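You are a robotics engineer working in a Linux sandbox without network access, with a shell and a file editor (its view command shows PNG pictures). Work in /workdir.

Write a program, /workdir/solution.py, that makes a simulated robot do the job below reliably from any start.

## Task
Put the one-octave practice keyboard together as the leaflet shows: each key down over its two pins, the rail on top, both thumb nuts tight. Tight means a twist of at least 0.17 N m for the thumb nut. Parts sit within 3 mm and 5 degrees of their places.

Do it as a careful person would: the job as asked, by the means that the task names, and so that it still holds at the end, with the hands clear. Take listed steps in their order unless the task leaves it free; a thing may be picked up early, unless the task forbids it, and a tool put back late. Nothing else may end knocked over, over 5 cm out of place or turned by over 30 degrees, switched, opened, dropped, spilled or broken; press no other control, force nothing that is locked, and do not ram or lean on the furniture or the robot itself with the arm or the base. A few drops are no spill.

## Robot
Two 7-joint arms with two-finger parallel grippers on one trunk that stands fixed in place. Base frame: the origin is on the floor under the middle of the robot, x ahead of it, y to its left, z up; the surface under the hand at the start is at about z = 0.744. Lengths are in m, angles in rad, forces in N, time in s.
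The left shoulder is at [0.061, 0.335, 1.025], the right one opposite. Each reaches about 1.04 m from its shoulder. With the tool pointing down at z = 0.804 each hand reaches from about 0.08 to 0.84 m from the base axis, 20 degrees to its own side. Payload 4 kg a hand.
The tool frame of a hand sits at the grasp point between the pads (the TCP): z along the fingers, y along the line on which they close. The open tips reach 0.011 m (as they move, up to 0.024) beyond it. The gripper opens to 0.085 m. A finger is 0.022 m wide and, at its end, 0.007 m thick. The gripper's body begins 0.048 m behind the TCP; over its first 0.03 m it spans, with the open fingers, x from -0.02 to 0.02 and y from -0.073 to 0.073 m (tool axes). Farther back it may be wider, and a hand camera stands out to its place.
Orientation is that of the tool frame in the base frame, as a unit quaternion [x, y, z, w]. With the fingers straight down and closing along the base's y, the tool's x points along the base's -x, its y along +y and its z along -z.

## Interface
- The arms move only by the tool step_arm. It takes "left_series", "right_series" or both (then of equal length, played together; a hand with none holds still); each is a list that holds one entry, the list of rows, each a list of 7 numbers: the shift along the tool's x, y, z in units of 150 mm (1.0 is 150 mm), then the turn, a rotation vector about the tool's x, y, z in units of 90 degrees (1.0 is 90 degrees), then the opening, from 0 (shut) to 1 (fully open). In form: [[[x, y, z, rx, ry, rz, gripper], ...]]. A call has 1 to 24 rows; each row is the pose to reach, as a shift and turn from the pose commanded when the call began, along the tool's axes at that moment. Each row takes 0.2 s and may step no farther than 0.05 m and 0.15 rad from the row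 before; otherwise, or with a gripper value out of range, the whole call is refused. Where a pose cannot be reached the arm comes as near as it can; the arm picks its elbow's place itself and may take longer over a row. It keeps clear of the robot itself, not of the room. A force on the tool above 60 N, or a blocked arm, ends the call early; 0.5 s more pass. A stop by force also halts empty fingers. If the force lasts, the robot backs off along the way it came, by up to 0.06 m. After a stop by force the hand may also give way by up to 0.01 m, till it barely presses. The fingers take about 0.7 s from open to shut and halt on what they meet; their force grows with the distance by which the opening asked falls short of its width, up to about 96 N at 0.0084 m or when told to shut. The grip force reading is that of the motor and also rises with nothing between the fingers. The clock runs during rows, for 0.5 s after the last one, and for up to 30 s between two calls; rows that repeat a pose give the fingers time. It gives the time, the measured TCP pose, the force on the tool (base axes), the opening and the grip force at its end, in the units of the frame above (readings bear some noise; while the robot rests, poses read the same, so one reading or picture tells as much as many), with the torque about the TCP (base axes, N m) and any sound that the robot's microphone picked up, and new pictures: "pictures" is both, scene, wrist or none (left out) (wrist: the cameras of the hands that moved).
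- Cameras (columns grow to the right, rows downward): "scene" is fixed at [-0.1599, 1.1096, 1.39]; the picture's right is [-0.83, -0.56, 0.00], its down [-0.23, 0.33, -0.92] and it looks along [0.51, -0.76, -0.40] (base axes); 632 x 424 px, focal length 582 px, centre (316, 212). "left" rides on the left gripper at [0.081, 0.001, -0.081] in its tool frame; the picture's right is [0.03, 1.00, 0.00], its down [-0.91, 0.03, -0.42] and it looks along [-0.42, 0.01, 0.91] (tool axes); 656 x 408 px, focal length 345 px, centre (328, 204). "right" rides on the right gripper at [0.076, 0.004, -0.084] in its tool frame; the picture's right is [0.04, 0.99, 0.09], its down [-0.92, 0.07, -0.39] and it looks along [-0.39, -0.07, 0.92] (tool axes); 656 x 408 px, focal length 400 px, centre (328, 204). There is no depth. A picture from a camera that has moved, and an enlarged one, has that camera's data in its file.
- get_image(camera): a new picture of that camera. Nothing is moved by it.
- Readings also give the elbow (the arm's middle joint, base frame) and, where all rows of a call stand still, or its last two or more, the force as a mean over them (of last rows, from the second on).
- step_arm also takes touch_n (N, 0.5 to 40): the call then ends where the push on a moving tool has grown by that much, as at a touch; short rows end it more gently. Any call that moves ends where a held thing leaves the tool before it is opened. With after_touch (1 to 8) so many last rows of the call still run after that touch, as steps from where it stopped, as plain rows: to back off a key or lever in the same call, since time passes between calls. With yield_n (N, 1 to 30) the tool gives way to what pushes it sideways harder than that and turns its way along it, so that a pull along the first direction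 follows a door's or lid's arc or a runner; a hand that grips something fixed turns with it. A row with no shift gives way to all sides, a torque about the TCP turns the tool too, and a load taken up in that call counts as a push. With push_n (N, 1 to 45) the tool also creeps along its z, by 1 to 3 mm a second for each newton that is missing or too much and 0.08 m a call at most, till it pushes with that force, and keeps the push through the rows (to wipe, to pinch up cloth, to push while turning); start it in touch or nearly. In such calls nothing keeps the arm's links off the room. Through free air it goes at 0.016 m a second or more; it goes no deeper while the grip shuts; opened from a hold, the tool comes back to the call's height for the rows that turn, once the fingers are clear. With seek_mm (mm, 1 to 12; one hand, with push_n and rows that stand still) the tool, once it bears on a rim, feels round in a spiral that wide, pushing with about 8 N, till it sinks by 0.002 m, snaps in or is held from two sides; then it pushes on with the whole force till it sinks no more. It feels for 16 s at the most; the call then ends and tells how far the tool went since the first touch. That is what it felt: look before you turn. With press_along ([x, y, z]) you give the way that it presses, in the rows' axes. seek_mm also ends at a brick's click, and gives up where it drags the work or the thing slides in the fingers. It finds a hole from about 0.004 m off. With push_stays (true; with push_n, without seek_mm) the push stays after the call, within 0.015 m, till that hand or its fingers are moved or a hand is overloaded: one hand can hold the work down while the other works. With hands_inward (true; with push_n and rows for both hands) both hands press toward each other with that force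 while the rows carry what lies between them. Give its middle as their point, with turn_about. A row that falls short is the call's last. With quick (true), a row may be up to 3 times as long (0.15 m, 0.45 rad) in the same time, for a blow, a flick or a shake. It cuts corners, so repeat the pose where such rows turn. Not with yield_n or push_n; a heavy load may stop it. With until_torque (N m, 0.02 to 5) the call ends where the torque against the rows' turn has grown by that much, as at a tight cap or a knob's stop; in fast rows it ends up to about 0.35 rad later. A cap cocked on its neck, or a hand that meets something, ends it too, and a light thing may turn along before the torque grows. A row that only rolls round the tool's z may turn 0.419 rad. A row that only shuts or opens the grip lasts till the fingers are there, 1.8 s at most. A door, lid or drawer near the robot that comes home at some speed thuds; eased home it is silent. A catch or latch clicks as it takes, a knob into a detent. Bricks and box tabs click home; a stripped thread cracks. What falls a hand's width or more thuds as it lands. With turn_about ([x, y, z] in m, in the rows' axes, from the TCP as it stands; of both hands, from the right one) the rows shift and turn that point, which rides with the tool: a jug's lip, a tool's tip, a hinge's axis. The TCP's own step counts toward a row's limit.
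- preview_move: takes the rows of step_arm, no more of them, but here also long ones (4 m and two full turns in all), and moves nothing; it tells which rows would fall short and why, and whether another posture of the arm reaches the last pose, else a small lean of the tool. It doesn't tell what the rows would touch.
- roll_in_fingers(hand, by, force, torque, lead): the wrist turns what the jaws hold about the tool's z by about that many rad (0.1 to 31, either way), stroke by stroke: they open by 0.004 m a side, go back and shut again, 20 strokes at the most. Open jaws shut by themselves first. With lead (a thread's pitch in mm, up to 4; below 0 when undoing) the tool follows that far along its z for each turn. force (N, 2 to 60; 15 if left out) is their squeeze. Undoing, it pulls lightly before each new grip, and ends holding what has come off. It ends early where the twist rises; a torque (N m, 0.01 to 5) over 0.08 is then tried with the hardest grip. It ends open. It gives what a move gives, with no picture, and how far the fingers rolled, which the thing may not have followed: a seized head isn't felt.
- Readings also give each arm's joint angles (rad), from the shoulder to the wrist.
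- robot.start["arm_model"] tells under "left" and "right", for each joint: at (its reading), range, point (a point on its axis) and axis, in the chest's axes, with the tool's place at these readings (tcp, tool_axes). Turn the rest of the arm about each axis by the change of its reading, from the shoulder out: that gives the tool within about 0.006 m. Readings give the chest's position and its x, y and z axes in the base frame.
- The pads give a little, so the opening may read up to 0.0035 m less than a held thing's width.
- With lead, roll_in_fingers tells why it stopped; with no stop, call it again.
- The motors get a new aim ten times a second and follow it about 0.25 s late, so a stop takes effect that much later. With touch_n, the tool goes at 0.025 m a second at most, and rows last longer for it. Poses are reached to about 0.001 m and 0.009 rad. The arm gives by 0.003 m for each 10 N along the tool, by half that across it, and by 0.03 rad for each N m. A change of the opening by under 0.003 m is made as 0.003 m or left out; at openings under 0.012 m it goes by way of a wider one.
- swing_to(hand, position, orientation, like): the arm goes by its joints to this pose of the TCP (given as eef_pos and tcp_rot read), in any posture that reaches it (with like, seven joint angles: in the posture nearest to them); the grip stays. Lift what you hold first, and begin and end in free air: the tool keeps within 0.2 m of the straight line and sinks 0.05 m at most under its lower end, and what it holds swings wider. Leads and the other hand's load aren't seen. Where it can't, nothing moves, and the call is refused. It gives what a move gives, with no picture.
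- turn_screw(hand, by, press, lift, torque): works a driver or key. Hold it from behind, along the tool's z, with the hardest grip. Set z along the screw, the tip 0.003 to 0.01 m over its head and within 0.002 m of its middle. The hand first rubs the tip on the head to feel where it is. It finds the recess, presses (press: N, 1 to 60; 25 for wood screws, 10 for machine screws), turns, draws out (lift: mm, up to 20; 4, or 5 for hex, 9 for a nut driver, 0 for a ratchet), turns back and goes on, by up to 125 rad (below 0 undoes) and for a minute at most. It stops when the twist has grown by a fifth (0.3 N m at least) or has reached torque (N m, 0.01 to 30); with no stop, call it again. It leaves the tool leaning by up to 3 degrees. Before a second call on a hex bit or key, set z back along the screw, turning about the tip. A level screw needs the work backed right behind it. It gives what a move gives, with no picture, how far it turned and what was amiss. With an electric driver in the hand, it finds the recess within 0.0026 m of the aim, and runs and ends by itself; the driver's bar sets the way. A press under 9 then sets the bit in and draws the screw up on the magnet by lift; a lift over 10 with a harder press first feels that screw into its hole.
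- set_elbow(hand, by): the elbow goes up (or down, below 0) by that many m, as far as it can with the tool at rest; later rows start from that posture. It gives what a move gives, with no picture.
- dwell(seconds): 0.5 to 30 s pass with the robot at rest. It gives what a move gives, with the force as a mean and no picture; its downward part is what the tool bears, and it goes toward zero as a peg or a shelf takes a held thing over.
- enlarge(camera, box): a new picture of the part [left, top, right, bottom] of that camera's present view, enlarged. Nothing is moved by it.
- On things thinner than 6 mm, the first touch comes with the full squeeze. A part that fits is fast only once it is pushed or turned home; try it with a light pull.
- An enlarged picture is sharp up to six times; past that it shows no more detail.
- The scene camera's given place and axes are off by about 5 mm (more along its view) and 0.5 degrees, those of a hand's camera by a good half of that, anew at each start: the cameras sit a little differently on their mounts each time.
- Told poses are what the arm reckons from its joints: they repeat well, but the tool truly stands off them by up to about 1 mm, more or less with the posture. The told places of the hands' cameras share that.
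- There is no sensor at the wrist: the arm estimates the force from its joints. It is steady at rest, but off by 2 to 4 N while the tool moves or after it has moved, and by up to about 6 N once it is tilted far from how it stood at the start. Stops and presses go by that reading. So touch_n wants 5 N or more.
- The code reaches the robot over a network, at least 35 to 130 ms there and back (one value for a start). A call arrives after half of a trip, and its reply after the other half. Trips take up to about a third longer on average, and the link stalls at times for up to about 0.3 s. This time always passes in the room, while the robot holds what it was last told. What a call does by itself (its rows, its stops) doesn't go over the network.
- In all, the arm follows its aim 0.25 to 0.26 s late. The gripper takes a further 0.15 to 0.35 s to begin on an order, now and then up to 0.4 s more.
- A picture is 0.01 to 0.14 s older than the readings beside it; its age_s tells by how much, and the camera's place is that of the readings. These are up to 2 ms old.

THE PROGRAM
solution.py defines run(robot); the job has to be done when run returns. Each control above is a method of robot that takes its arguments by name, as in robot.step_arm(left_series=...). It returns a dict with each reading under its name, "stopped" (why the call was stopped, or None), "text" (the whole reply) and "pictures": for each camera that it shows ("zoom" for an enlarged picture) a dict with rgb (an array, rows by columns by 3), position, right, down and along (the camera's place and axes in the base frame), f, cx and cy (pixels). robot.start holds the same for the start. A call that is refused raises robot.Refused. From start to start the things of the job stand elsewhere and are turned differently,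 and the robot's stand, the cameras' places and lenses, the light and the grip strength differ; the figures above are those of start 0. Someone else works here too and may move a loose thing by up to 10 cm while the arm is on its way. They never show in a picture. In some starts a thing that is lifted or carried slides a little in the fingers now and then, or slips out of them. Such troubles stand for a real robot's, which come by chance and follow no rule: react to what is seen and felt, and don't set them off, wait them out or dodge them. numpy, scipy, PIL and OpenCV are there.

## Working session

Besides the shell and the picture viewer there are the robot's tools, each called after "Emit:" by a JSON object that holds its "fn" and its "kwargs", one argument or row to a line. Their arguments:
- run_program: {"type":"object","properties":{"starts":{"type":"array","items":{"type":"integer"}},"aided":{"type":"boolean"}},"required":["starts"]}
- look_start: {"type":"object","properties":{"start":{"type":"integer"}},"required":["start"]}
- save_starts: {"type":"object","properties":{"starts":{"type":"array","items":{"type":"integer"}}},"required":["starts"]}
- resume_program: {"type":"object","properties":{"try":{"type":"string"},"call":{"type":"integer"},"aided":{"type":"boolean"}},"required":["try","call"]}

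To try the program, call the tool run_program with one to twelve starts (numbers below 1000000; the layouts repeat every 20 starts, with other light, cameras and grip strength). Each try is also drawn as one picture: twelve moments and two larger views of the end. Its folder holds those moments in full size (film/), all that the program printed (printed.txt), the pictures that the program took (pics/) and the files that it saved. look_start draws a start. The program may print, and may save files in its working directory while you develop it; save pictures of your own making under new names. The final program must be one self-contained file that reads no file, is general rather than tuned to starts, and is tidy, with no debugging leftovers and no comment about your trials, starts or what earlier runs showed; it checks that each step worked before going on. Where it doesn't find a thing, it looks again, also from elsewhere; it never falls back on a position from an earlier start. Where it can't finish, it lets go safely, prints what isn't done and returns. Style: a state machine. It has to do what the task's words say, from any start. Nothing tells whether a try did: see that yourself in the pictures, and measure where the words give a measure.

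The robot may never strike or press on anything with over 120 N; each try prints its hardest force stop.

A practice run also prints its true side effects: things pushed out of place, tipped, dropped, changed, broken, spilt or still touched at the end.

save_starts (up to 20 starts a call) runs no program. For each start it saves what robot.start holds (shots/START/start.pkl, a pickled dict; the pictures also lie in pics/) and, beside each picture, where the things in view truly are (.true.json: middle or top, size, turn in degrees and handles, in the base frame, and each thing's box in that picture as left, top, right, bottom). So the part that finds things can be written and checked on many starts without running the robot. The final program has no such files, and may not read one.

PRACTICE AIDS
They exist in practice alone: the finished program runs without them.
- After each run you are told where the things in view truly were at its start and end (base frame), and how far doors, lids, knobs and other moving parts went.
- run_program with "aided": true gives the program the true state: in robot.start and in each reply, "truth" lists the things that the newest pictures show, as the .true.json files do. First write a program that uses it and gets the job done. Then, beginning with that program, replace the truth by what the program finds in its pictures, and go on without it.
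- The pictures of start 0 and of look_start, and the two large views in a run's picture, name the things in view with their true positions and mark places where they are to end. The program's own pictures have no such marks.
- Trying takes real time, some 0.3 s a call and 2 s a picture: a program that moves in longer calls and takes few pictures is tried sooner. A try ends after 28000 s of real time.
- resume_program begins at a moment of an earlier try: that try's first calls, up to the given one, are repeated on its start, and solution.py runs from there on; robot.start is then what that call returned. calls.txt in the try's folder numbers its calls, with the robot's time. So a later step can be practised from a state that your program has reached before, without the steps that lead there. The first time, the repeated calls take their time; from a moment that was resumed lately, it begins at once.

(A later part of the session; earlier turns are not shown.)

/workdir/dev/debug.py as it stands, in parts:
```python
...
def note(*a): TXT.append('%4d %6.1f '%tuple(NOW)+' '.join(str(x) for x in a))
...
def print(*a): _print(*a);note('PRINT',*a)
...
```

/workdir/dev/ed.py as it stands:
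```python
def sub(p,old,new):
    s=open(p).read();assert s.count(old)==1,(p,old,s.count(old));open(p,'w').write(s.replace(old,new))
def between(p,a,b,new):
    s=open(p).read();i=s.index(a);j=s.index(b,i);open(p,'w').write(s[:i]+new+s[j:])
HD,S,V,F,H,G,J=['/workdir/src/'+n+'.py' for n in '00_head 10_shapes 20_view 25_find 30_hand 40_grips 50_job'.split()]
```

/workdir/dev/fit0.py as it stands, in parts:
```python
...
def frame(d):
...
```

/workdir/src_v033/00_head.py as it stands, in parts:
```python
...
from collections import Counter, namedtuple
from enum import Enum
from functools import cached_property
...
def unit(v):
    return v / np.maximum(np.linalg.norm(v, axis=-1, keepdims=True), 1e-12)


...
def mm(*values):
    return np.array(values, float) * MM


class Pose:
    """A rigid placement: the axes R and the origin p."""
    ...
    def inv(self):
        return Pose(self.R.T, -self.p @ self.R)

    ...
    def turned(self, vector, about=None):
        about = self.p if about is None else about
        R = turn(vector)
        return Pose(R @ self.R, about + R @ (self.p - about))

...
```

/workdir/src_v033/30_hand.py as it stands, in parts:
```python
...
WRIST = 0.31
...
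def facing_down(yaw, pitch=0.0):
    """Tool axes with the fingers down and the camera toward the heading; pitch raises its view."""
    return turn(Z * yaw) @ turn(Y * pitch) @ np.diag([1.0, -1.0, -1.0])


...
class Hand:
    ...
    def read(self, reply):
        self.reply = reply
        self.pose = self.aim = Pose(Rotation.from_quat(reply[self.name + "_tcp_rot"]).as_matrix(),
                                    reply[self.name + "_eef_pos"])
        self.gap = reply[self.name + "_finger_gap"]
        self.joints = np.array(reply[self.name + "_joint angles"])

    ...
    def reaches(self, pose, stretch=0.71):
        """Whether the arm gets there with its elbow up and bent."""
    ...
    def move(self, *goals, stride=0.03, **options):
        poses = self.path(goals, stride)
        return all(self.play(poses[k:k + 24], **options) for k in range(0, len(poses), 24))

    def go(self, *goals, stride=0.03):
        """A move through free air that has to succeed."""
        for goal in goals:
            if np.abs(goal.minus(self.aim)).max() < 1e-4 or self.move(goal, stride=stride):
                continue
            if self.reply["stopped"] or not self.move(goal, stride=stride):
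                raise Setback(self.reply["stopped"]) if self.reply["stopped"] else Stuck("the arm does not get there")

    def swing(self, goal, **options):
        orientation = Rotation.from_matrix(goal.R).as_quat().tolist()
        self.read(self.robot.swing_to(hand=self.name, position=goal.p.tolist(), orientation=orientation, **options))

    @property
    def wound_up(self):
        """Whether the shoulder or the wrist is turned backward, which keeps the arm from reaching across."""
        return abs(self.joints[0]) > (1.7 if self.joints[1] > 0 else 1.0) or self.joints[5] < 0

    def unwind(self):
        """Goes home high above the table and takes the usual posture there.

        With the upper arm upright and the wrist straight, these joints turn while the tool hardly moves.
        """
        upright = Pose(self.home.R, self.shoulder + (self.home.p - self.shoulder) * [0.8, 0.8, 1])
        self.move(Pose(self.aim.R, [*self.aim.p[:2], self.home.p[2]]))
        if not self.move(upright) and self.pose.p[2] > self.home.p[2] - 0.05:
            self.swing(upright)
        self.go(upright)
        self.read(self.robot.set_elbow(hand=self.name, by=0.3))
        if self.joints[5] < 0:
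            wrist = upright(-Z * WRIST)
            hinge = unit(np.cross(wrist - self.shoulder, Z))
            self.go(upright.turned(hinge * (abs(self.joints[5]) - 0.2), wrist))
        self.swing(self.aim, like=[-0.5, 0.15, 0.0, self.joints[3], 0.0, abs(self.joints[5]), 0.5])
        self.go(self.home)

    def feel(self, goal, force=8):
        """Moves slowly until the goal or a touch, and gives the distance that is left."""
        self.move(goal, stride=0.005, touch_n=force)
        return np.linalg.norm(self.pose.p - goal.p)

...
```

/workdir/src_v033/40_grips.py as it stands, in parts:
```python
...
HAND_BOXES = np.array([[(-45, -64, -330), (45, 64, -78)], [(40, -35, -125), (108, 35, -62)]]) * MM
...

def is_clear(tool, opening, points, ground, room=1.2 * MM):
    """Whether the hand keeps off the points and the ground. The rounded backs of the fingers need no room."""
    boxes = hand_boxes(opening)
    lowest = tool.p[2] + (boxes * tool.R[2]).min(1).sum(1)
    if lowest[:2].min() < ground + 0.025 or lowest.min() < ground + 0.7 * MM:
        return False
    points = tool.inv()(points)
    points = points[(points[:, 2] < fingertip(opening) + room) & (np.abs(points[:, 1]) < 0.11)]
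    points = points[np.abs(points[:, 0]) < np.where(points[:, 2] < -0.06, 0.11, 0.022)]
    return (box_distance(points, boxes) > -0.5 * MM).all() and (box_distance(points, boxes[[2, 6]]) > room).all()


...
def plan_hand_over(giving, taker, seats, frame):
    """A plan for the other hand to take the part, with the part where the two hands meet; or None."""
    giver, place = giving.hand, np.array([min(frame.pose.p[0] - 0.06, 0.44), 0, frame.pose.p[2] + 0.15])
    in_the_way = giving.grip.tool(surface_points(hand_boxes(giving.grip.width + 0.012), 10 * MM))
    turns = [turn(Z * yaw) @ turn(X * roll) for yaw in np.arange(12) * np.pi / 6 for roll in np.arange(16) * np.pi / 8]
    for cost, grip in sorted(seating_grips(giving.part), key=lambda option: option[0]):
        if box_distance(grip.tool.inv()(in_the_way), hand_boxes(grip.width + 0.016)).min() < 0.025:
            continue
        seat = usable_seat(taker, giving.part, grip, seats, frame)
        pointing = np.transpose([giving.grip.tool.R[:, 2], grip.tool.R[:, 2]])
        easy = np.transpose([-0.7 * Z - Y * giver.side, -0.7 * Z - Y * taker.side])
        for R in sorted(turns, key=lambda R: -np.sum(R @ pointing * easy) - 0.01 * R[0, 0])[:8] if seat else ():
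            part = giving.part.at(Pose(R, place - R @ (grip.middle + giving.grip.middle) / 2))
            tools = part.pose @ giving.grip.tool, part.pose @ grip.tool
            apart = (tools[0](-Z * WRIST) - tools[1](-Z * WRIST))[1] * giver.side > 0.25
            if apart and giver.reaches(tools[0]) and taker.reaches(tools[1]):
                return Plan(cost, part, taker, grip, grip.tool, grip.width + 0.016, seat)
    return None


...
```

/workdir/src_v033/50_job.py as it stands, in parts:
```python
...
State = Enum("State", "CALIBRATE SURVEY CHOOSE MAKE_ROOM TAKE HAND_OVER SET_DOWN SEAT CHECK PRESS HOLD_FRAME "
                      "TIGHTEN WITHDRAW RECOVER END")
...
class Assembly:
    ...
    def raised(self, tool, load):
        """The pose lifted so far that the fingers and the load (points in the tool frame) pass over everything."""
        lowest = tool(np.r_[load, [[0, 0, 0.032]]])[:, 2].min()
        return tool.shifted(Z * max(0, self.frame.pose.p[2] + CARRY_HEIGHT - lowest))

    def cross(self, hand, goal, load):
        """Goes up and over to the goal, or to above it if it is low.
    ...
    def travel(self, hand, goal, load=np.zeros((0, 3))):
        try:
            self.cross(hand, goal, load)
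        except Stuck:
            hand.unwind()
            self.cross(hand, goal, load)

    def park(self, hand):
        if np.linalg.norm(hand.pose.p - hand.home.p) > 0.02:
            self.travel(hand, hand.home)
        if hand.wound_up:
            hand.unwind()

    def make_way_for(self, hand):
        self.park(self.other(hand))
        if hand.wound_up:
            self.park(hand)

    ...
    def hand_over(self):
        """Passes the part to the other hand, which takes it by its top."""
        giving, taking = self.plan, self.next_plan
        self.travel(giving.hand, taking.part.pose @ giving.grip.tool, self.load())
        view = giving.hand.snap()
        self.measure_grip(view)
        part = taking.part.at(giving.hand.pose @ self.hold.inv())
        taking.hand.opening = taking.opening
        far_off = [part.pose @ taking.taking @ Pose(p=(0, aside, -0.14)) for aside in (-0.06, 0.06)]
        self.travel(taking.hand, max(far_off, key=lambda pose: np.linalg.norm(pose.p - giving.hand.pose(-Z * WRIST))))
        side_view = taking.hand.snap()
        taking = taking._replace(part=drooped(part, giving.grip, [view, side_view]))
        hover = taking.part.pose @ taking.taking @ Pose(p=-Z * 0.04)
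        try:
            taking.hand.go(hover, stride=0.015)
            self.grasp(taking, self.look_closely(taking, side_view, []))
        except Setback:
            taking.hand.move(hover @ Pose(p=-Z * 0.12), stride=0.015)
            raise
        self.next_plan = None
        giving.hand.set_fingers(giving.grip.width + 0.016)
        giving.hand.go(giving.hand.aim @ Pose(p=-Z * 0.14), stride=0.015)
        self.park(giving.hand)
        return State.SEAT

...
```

```bash
cd /workdir && awk '$1>=815 && $1<=884' runs/033_start405/log.txt | grep -v "step_arm.*head pan" | cut -c1-170 | head -48
```

```text
 822 1823.7     scan pic 189 [ 0.64 -0.22  0.77] new nut(635 -209 755 h180 t91 q0.80) gone hints nut(801 -483 748 h-151 t47 q0.49)
 822 1823.7 CHOOSE left thumb nut [-0.81  0.4  -0.46  1.49  0.37] [-0.13  0.44 -0.19  1.02  0.37]
 822 1823.7     plan nut(635 -209 755 h180 t91 q0.80) left cost 2.79 x 0 rot [-0.6   1.57  0.  ] slant 0.00 open 33.6  
 822 1823.7 TAKE left thumb nut
 829 1843.7     refine [ 0.47  0.98  0.53  0.02 -0.    2.63] 0.45
 829 1843.7     close pic 191 nut(635 -208 756 h180 t91 q0.00) sup 0.88 col 1.00
 832 1849.5     squeeze pic 191 22.6 0.0215 43.5 [-2.0, 2.9, 1.7]
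 837 1858.7 DROP left thumb nut 0.67 [-38.54 -75.02 118.88]
 837 1858.7 RECOVER left thumb nut
 837 1858.7 SURVEY left thumb nut
 845 1871.3     frame pic 194 True [-0.06 -0.36 -0.91 -1.16  3.15  1.5 ] 0.78
 845 1871.3     seated pic 194 nut [0.74 0.86 9.16] [ 0.74 -0.86 -9.15] 0.24 col 0.32
 845 1871.3     scan pic 194 [0.49 0.11 0.86] new nut(454 92 791 h-158 t124 q0.87) gone hints
 845 1871.3 CHOOSE left thumb nut [ 0.6   0.03 -0.14  1.06 -1.27] [-0.5   0.36  0.02  1.48  0.52]
 845 1871.3 MAKE_ROOM left thumb nut
 845 1871.3     plan ASIDE nut(454 92 791 h-158 t124 q0.87) left cost 8.11 x 0 rot [-2.25 -1.57  0.  ] slant 0.00 open 33.6 [0.32 0.56 0.76]
 845 1871.3 TAKE left thumb nut
 850 1885.5     refine [-0.05  0.    0.88 -0.03 -0.01 -1.13] 0.80
 850 1885.5     close pic 196 nut(454 92 792 h-159 t124 q0.00) sup 0.78 col 1.00
 853 1891.5     squeeze pic 196 22.6 0.0215 43.5 [-0.6, 2.4, 1.1]
 855 1893.7 SET_DOWN left thumb nut [ 0.6   0.59  0.06  0.95 -2.51] [-0.5   0.36  0.02  1.48  0.52]
 859 1904.6 SETBACK
 859 1904.6 RECOVER left thumb nut
 860 1905.8 SURVEY left thumb nut
 868 1917.4     scan pic 199 [0.32 0.57 0.79] new nut(343 581 755 h-94 t91 q0.83) gone hints nut(553 253 792 h19 t49 q0.60)
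 868 1917.4 CHOOSE left thumb nut [-0.55 -0.15  0.67  0.98  0.9 ] [-0.5   0.36  0.02  1.48  0.52]
 868 1917.4     plan nut(343 581 755 h-94 t91 q0.83) left cost 3.62 x 0 rot [-0.6   1.57  0.  ] slant 0.00 open 33.6  
 868 1917.4 TAKE left thumb nut
 873 1942.8     refine [-0.69  0.82 -0.02  0.    0.03  0.69] 0.48
 873 1942.8     close pic 201 nut(342 582 755 h-94 t91 q0.00) sup 0.87 col 1.00
 876 1948.6     squeeze pic 201 22.6 0.0215 43.6 [-1.0, 2.4, -0.3]
 878 1951.1 SEAT left thumb nut [-2.29  1.13 -1.1   0.06  2.54] [-0.5   0.36  0.02  1.48  0.52]
 880 1954.4     SHORT left [0.43 0.25 0.85] [ -108.22   290.4      1.25  -155.37 -1419.95    48.96] [-2.232, 1.192, -1.381, 2.529, -1.3, -0.354, 2.702]
 881 1955.5     SHORT left [0.43 0.25 0.85] [ -102.82   284.8      1.95  -157.86 -1382.57    40.73] [-2.189, 1.26, -1.501, 2.529, -1.388, -0.522, 2.709]
```

```bash
cd /workdir && python - <<'E'
exec(open('/workdir/dev/ed.py').read())
sub(HD,"from enum import Enum","from contextlib import suppress\nfrom enum import Enum")
between(H,"    def swing(self","    @property",'''    def swing(self, goal, **options):
        """Goes to the goal by the joints, if the robot finds a way."""
        orientation = Rotation.from_matrix(goal.R).as_quat().tolist()
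        with suppress(self.robot.Refused):
            self.read(self.robot.swing_to(hand=self.name, position=goal.p.tolist(), orientation=orientation, **options))

''')
between(H,"""        self.read(self.robot.set_elbow(hand=self.name, by=0.3))
        if self.joints[5] < 0:""","    def feel(",'''        self.raise_elbow()
        if self.joints[5] < 0:
            wrist = upright(-Z * WRIST)
            hinge = unit(np.cross(wrist - self.reply[self.name + "_elbow"], Z))
            self.move(upright.turned(hinge * (abs(self.joints[5]) - 0.2), wrist))
            self.swing(self.aim, like=[*self.joints[:4].tolist(), 0.0, abs(self.joints[5]), 0.5])
            self.go(upright)
            self.raise_elbow()
        self.swing(self.aim, like=[-0.5, 0.15, 0.0, self.joints[3], 0.0, abs(self.joints[5]), 0.5])
        self.go(self.home)

    def raise_elbow(self):
        self.read(self.robot.set_elbow(hand=self.name, by=0.3))

''')
sub(J,'''        """The pose lifted so far that the fingers and the load (points in the tool frame) pass over everything."""
        lowest = tool(np.r_[load, [[0, 0, 0.032]]])[:, 2].min()
''','''        """The pose lifted so far that the hand and its load (points in the tool frame) pass over everything."""
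        lowest = min(tool(np.r_[load, [[0, 0, 0.032]]])[:, 2].min(), undersides(tool, HAND_BOXES).min())
''')
sub(G,"def is_clear(",'''def undersides(tool, boxes):
    """The height of each box's lowest corner."""
    return tool.p[2] + (boxes * tool.R[2]).min(1).sum(1)


def is_clear(''')
sub(G,"    lowest = tool.p[2] + (boxes * tool.R[2]).min(1).sum(1)\n    if","    lowest = undersides(tool, boxes)\n    if")
sub(G,"frame.pose.p[2] + 0.15])","frame.pose.p[2] + 0.16])")
sub(J,'''        far_off = [part.pose @ taking.taking @ Pose(p=(0, aside, -0.14)) for aside in (-0.06, 0.06)]
''','''        tool = part.pose @ taking.taking
        far_off = [tool @ Pose(p=back) for back in mm((0, -60, -140), (0, 60, -140)) if tool.R[2] @ back > 0]
''')
E
cat > dev/exp11.py <<'E'
MAXSETB=14
def HOOK(a,state):
    if state is not State.SURVEY: return state
    rng=np.random.default_rng(int(a.hands[0].pose.p[0]*1e4));bad=0;n=0
    for hand in a.hands:
        a.make_way_for(hand)
        for k in range(14):
            try:
                for j in range(2):
                    while True:
                        P=Pose(facing_down(rng.uniform(-np.pi,np.pi),rng.choice([0,-.6,-.95,.45])),[rng.uniform(.3,.6),hand.side*rng.uniform(-.1,.6),a.level+.2])
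                        if hand.reaches(P) and a.frame.pose.inv()(P.p)[0]<0:break
                    a.travel(hand,P);n+=1
                note('at',hand.name,hand.joints);a.park(hand);note('parked',hand.joints,hand.wound_up)
            except (Setback,a.robot.Refused) as e: bad+=1;note('FAIL',e,hand.joints)
    print('moves',n,'bad',bad)
    return State.WITHDRAW
E
dev/build.sh dev/debug.py dev/exp11.py; grep -n "easy = " -B3 -A8 src/40_grips.py | head -5
```

```text
1899 solution.py
130-            continue
131-        seat = usable_seat(taker, giving.part, grip, seats, frame)
132-        pointing = np.transpose([giving.grip.tool.R[:, 2], grip.tool.R[:, 2]])
133:        easy = np.transpose([-0.7 * Z - Y * giver.side, -0.7 * Z - Y * taker.side])
134-        for R in sorted(turns, key=lambda R: -np.sum(R @ pointing * easy) - 0.01 * R[0, 0])[:8] if seat else ():
```

Emit:
{"fn": "run_program", "kwargs": {
  "starts": [405,408],
  "aided": true
}}

```text
start 405: the program ran to its end; ended at 528 s after 141 calls; force stops 0; side effects: none; picture: runs/034_start405/film.png
truly, at the start (base frame, m): keyboard frame middle [0.478, 0.184, 0.771], turned -68.0 degrees; white key middle [0.315, 0.647, 0.748], turned -90.0 degrees; white key middle [0.42, 0.314, 0.758], turned -60.0 degrees; white key middle [0.426, 0.426, 0.763], turned 107.0 degrees; white key middle [0.399, 0.503, 0.763], turned -78.0 degrees; white key middle [0.427, 0.377, 0.763], turned -78.0 degrees; white key middle [0.39, 0.545, 0.763], turned -78.0 degrees; white key middle [0.413, 0.474, 0.763], turned 104.0 degrees; black key middle [0.468, 0.062, 0.742], turned 114.0 degrees; black key middle [0.542, 0.04, 0.764], turned 122.0 degrees; black key middle [0.53, -0.037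, 0.764], turned 106.0 degrees; black key middle [0.546, -0.098, 0.764], turned 103.0 degrees; black key middle [0.546, -0.139, 0.764], turned 109.0 degrees; key rail middle [0.563, -0.189, 0.759], turned -152.0 degrees; thumb nut middle [0.677, -0.315, 0.743], turned -63.0 degrees; thumb nut middle [0.609, -0.273, 0.743], turned 131.0 degrees
truly, at the end (base frame, m): keyboard frame middle [0.478, 0.184, 0.771], turned -68.0 degrees; white key middle [0.315, 0.647, 0.748], turned -90.0 degrees; white key middle [0.42, 0.314, 0.758], turned -60.0 degrees; white key middle [0.426, 0.426, 0.763], turned 107.0 degrees; white key middle [0.399, 0.503, 0.763], turned -78.0 degrees; white key middle [0.427, 0.377, 0.763], turned -78.0 degrees; white key middle [0.39, 0.545, 0.763], turned -78.0 degrees; white key middle [0.413, 0.474, 0.763], turned 104.0 degrees; black key middle [0.468, 0.062, 0.742], turned 114.0 degrees; black key middle [0.542, 0.04, 0.764], turned 122.0 degrees; black key middle [0.53, -0.037, 0.764], turned 106.0 degrees; black key middle [0.546, -0.098, 0.764], turned 103.0 degrees; black key middle [0.546, -0.139, 0.764], turned 109.0 degrees; key rail middle [0.563, -0.189, 0.759], turned -152.0 degrees; thumb nut middle [0.677, -0.315, 0.743], turned -63.0 degrees; thumb nut middle [0.609, -0.273, 0.743], turned 131.0 degrees
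moves 56 bad 0
DONE 0 pics 6 real 355 cpu 4

start 408: the program ran to its end; ended at 490 s after 130 calls; force stops 0; side effects: none; picture: runs/034_start408/film.png
truly, at the start (base frame, m): keyboard frame middle [0.523, 0.002, 0.773], turned -74.0 degrees; white key middle [0.481, 0.293, 0.765], turned 96.0 degrees; white key middle [0.452, 0.463, 0.765], turned -83.0 degrees; white key middle [0.466, 0.382, 0.765], turned 102.0 degrees; white key middle [0.502, 0.209, 0.765], turned -78.0 degrees; white key middle [0.477, 0.333, 0.765], turned -81.0 degrees; white key middle [0.506, 0.246, 0.765], turned -78.0 degrees; white key middle [0.468, 0.433, 0.765], turned -78.0 degrees; black key middle [0.605, -0.155, 0.766], turned -72.0 degrees; black key middle [0.598, -0.192, 0.766], turned 105.0 degrees; black key middle [0.609, -0.234, 0.766], turned -73.0 degrees; black key middle [0.609, -0.283, 0.766], turned -82.0 degrees; black key middle [0.636, -0.329, 0.766], turned -84.0 degrees; key rail middle [0.61, -0.379, 0.761], turned -168.0 degrees; thumb nut middle [0.707, -0.467, 0.744], turned 29.0 degrees; thumb nut middle [0.636, -0.428, 0.752], turned 79.0 degrees
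truly, at the end (base frame, m): keyboard frame middle [0.523, 0.002, 0.773], turned -74.0 degrees; white key middle [0.481, 0.293, 0.765], turned 96.0 degrees; white key middle [0.452, 0.463, 0.765], turned -83.0 degrees; white key middle [0.466, 0.382, 0.765], turned 102.0 degrees; white key middle [0.502, 0.209, 0.765], turned -78.0 degrees; white key middle [0.477, 0.333, 0.765], turned -81.0 degrees; white key middle [0.506, 0.246, 0.765], turned -78.0 degrees; white key middle [0.468, 0.433, 0.765], turned -78.0 degrees; black key middle [0.605, -0.155, 0.766], turned -72.0 degrees; black key middle [0.598, -0.192, 0.766], turned 105.0 degrees; black key middle [0.609, -0.234, 0.766], turned -73.0 degrees; black key middle [0.609, -0.283, 0.766], turned -82.0 degrees; black key middle [0.636, -0.329, 0.766], turned -84.0 degrees; key rail middle [0.61, -0.379, 0.761], turned -168.0 degrees; thumb nut middle [0.707, -0.467, 0.744], turned 29.0 degrees; thumb nut middle [0.636, -0.428, 0.752], turned 79.0 degrees
moves 56 bad 0
DONE 0 pics 7 real 330 cpu 5
```

```bash
cd /workdir && ls && grep -h parked runs/034_start*/log.txt | awk '{print $NF}' | sort | uniq -c; grep -h parked runs/034_start*/log.txt | head -20
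```

```text
__pycache__
dev
pics
runs
shots
solution.py
src
src_v020
src_v023
src_v026
src_v032
src_v033
start0
     56 False
  26   78.3 parked [-0.47  0.36  0.06  1.31 -0.02  1.48  0.53] False
  30   98.0 parked [-0.37  0.36  0.21  1.31 -0.07  1.48  0.58] False
  34  112.7 parked [-0.54  0.36 -0.03  1.3   0.01  1.48  0.51] False
  37  124.0 parked [-0.46  0.36  0.07  1.3  -0.02  1.49  0.53] False
  40  135.9 parked [-0.66  0.37 -0.23  1.3   0.08  1.48  0.44] False
  44  152.3 parked [-0.46  0.36  0.07  1.3  -0.02  1.48  0.54] False
  47  165.4 parked [-0.33  0.36  0.29  1.32 -0.11  1.48  0.61] False
  51  180.7 parked [-0.33  0.36  0.28  1.31 -0.1   1.49  0.6 ] False
  55  195.6 parked [-0.24  0.37  0.42  1.32 -0.15  1.49  0.65] False
  58  208.3 parked [-0.63  0.36 -0.18  1.31  0.07  1.47  0.46] False
  61  222.1 parked [-0.69  0.38 -0.27  1.29  0.09  1.49  0.43] False
  66  242.3 parked [-0.69  0.38 -0.27  1.3   0.1   1.48  0.43] False
  70  260.3 parked [-1.01  0.47 -0.82  1.29  0.34  1.52  0.23] False
  75  280.8 parked [-1.17  0.64 -1.28  1.28  0.61  1.63  0.  ] False
  80  298.5 parked [-0.55  0.36 -0.05  1.3   0.02  1.48  0.51] False
  83  308.1 parked [-0.65  0.37 -0.2   1.31  0.07  1.47  0.45] False
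  87  325.6 parked [-0.63  0.36 -0.17  1.31  0.06  1.48  0.46] False
  91  341.1 parked [-0.28  0.37  0.36  1.31 -0.13  1.49  0.63] False
  96  356.3 parked [-0.11  0.39  0.62  1.33 -0.22  1.5   0.72] False
  99  367.9 parked [-0.39  0.35  0.19  1.31 -0.07  1.48  0.57] False
```

```bash
cd /workdir && cat src/00_head.py src/30_hand.py
```

```text
"""Assembles the one-octave practice keyboard: twelve keys, the rail and two thumb nuts.

The parts are found in the hand cameras' pictures by fitting their shapes to colours and edges. The
cameras are calibrated on the keyboard frame. A state machine then takes the parts in the leaflet's
order, measures each in the fingers, sets it on its pins or studs and checks that it sits there.
"""
import colorsys
import itertools
from collections import Counter, namedtuple
from contextlib import suppress
from enum import Enum
from functools import cached_property

import cv2
import numpy as np
from scipy import ndimage
from scipy.spatial.transform import Rotation

MM = 0.001
X, Y, Z = np.eye(3)
RANDOM = np.random.default_rng(0)


# ---------------------------------------------------------------------------------------- geometry

def unit(v):
    return v / np.maximum(np.linalg.norm(v, axis=-1, keepdims=True), 1e-12)


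def turn(vector):
    """The rotation matrix of a rotation vector (or of an array of them)."""
    return Rotation.from_rotvec(vector).as_matrix()


def rotvec(matrix):
    return Rotation.from_matrix(matrix).as_rotvec()


def wrap(angle):
    return (angle + np.pi) % (2 * np.pi) - np.pi


def heading(v):
    return np.arctan2(v[1], v[0])


def mm(*values):
    return np.array(values, float) * MM


class Pose:
    """A rigid placement: the axes R and the origin p."""

    def __init__(self, R=None, p=(0, 0, 0)):
        self.R = np.eye(3) if R is None else np.array(R, float)
        self.p = np.array(p, float)

    def __call__(self, points):
        return points @ self.R.T + self.p

    def __matmul__(self, other):
        return Pose(self.R @ other.R, self(other.p))

    def inv(self):
        return Pose(self.R.T, -self.p @ self.R)

    def shifted(self, by):
        return Pose(self.R, self.p + by)

    def turned(self, vector, about=None):
        about = self.p if about is None else about
        R = turn(vector)
        return Pose(R @ self.R, about + R @ (self.p - about))

    def minus(self, other):
        """The shift and the turn that lead from the other pose to this one."""
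        return np.r_[self.p - other.p, rotvec(self.R @ other.R.T)]

    def plus(self, step):
        return Pose(turn(step[3:]) @ self.R, self.p + step[:3])


# ------------------------------------------------------------------------------------------- hands

WRIST = 0.31
WIDEST = 0.085


class Setback(Exception):
    """Something did not go as expected, and the robot has to take stock again."""


class Slip(Setback):
    """The held part has left the fingers."""


class Stuck(Setback):
    """The arm has run into a joint's limit."""


def facing_down(yaw, pitch=0.0):
    """Tool axes with the fingers down and the camera toward the heading; pitch raises its view."""
    return turn(Z * yaw) @ turn(Y * pitch) @ np.diag([1.0, -1.0, -1.0])


def plumb(tool):
    """The tool swung straight down under its wrist, at the same height."""
    hinge = np.cross(tool.R[:, 2], -Z)
    hanging = tool.turned(unit(hinge) * np.arccos(-tool.R[2, 2]), tool(-Z * WRIST))
    return Pose(hanging.R, [*hanging.p[:2], tool.p[2]])


class Hand:
    """One arm with its gripper and camera."""

    def __init__(self, robot, name):
        self.robot, self.name = robot, name
        self.side = 1 if name == "left" else -1
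        self.shoulder = np.add(robot.start["arm_model"][name]["point"][1], robot.start["chest position"])
        self.home = Pose(facing_down(0), self.shoulder + [0.4, 0.22 * self.side, 0.055])
        self.read(robot.start)
        self.camera = Camera(self.pose.inv() @ told_pose(robot.start["pictures"][name]))
        self.opening, self.gripping = WIDEST, False

    def read(self, reply):
        self.reply = reply
        self.pose = self.aim = Pose(Rotation.from_quat(reply[self.name + "_tcp_rot"]).as_matrix(),
                                    reply[self.name + "_eef_pos"])
        self.gap = reply[self.name + "_finger_gap"]
        self.joints = np.array(reply[self.name + "_joint angles"])

    def stretch(self, pose):
        return np.linalg.norm(pose(-Z * WRIST) - self.shoulder)

    def strain(self, pose):
        """How far the arm is from being half stretched."""
        return abs(self.stretch(pose) - 0.48)

    def reaches(self, pose, stretch=0.71):
        """Whether the arm gets there with its elbow up and bent."""
        length = self.stretch(pose)
        along = (pose(-Z * WRIST) - self.shoulder) / length
        if not 0.265 < length < stretch or heading(along) * self.side < -1.15:
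            return False
        bend = np.arccos((0.314 ** 2 + length ** 2 - 0.421 ** 2) / (2 * 0.314 * length))
        forearm = along * np.cos(bend) - unit(Z - along * along[2]) * np.sin(bend)
        return forearm @ pose.R[:, 2] > np.cos(1.95)

    def can_lift_from(self, pose, height=0.09):
        return self.reaches(pose) and self.reaches(pose.shifted(Z * height))

    def play(self, poses, **options):
        """Runs through the poses in one call, and tells whether the tool got to the last one."""
        steps = [self.aim.inv() @ pose for pose in poses]
        rows = [[*step.p / 0.15, *rotvec(step.R) / (np.pi / 2), np.clip(self.opening / WIDEST, 0, 1)] for step in steps]
        self.read(self.robot.step_arm(**{self.name + "_series": [np.array(rows).tolist()]}, **options))
        miss = self.pose.minus(poses[-1])
        arrived = not self.reply["stopped"] and np.linalg.norm(miss[:3]) < 0.005 and np.linalg.norm(miss[3:]) < 0.025
        if arrived and "push_n" not in options:
            self.aim = poses[-1].plus(0.35 * miss)
        if self.gripping and (self.gap < self.opening + 0.002 or "left the tool" in (self.reply["stopped"] or "")):
            self.gripping = False
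            raise Slip("the part slipped out of the fingers")
        return arrived

    def path(self, goals, stride):
        """Poses along straight ways through the goals, turning the way round that the wrist allows."""
        poses, start, roll = [], self.aim, self.joints[6]
        for goal in goals:
            q = Rotation.from_matrix(goal.R @ start.R.T).as_quat()
            spin = wrap(2 * np.arctan2(q[2], q[3]))
            swept = wrap(heading(goal(-Z * WRIST) - self.shoulder) - heading(start(-Z * WRIST) - self.shoulder))
            if abs(spin) > 0.6 and abs(roll - self.side * (spin - swept)) > np.pi:
                spin += self.side * np.copysign(2 * np.pi, roll - self.side * (spin - swept))
            tilt = rotvec(turn(-Z * spin) @ goal.R @ start.R.T)
            count = int(max(np.linalg.norm(goal.p - start.p) / stride, (abs(spin) + np.linalg.norm(tilt)) / 0.12)) + 1
            for t in np.arange(1, count + 1) / count:
                R = turn(Z * spin * t) @ turn(tilt * t) @ start.R
                wrist_straight = (R - (1 - t) * start.R - t * goal.R)[:, 2] * [WRIST, WRIST, 0]
                pose = Pose(R, start.p + (goal.p - start.p) * t + wrist_straight)
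                step = pose.minus(poses[-1] if poses else start)
                poses += [pose.plus(-step / 2), pose] if np.linalg.norm(step[:3]) > 0.045 else [pose]
            start, roll = goal, roll - self.side * (spin - swept)
        return poses

    def move(self, *goals, stride=0.03, **options):
        poses = self.path(goals, stride)
        return all(self.play(poses[k:k + 24], **options) for k in range(0, len(poses), 24))

    def go(self, *goals, stride=0.03):
        """A move through free air that has to succeed."""
        for goal in goals:
            if np.abs(goal.minus(self.aim)).max() < 1e-4 or self.move(goal, stride=stride):
                continue
            if self.reply["stopped"] or not self.move(goal, stride=stride):
                raise Setback(self.reply["stopped"]) if self.reply["stopped"] else Stuck("the arm does not get there")

    def swing(self, goal, **options):
        """Goes to the goal by the joints, if the robot finds a way."""
        orientation = Rotation.from_matrix(goal.R).as_quat().tolist()
        with suppress(self.robot.Refused):
            self.read(self.robot.swing_to(hand=self.name, position=goal.p.tolist(), orientation=orientation, **options))

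    @property
    def wound_up(self):
        """Whether the shoulder or the wrist is turned backward, which keeps the arm from reaching across."""
        return abs(self.joints[0]) > (1.7 if self.joints[1] > 0 else 1.0) or self.joints[5] < 0

    def unwind(self):
        """Goes home high above the table and takes the usual posture there.

        With the upper arm upright and the wrist straight, these joints turn while the tool hardly moves.
        """
        upright = Pose(self.home.R, self.shoulder + (self.home.p - self.shoulder) * [0.8, 0.8, 1])
        self.move(Pose(self.aim.R, [*self.aim.p[:2], self.home.p[2]]))
        if not self.move(upright) and self.pose.p[2] > self.home.p[2] - 0.05:
            self.swing(upright)
        self.go(upright)
        self.raise_elbow()
        if self.joints[5] < 0:
            wrist = upright(-Z * WRIST)
            hinge = unit(np.cross(wrist - self.reply[self.name + "_elbow"], Z))
            self.move(upright.turned(hinge * (abs(self.joints[5]) - 0.2), wrist))
            self.swing(self.aim, like=[*self.joints[:4].tolist(), 0.0, abs(self.joints[5]), 0.5])
            self.go(upright)
            self.raise_elbow()
        self.swing(self.aim, like=[-0.5, 0.15, 0.0, self.joints[3], 0.0, abs(self.joints[5]), 0.5])
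        self.go(self.home)

    def raise_elbow(self):
        self.read(self.robot.set_elbow(hand=self.name, by=0.3))

    def feel(self, goal, force=8):
        """Moves slowly until the goal or a touch, and gives the distance that is left."""
        self.move(goal, stride=0.005, touch_n=force)
        return np.linalg.norm(self.pose.p - goal.p)

    def set_fingers(self, opening):
        self.opening, self.gripping = opening, False
        self.play([self.aim] * 4)

    def squeeze(self, width):
        self.set_fingers(width - 0.0075)
        self.gripping = -0.0036 < self.gap - width < 0.0025
        return self.gripping

    def snap(self):
        self.play([self.aim], pictures="wrist")
        pictures = self.reply["pictures"] or self.robot.get_image(camera=self.name)["pictures"]
        return View(pictures[self.name], self.camera, self.gap)

    def viewpoint(self, target, distance, yaw, pitch=-0.3):
        """A pose within reach from which the camera shows the target."""
        R = facing_down(yaw, pitch)
        pose = Pose(R, target - R @ self.camera.mount(unit(Z - 0.1 * Y) * distance))
        toward_shoulder = unit(np.cross(target - self.shoulder, Z))
        angles = sorted(np.arange(-0.4, 0.8, 0.05), key=abs)
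        leaning = (pose.turned(toward_shoulder * angle, target) for angle in angles)
        return next((pose for pose in leaning if self.reaches(pose, 0.69)), None)
```

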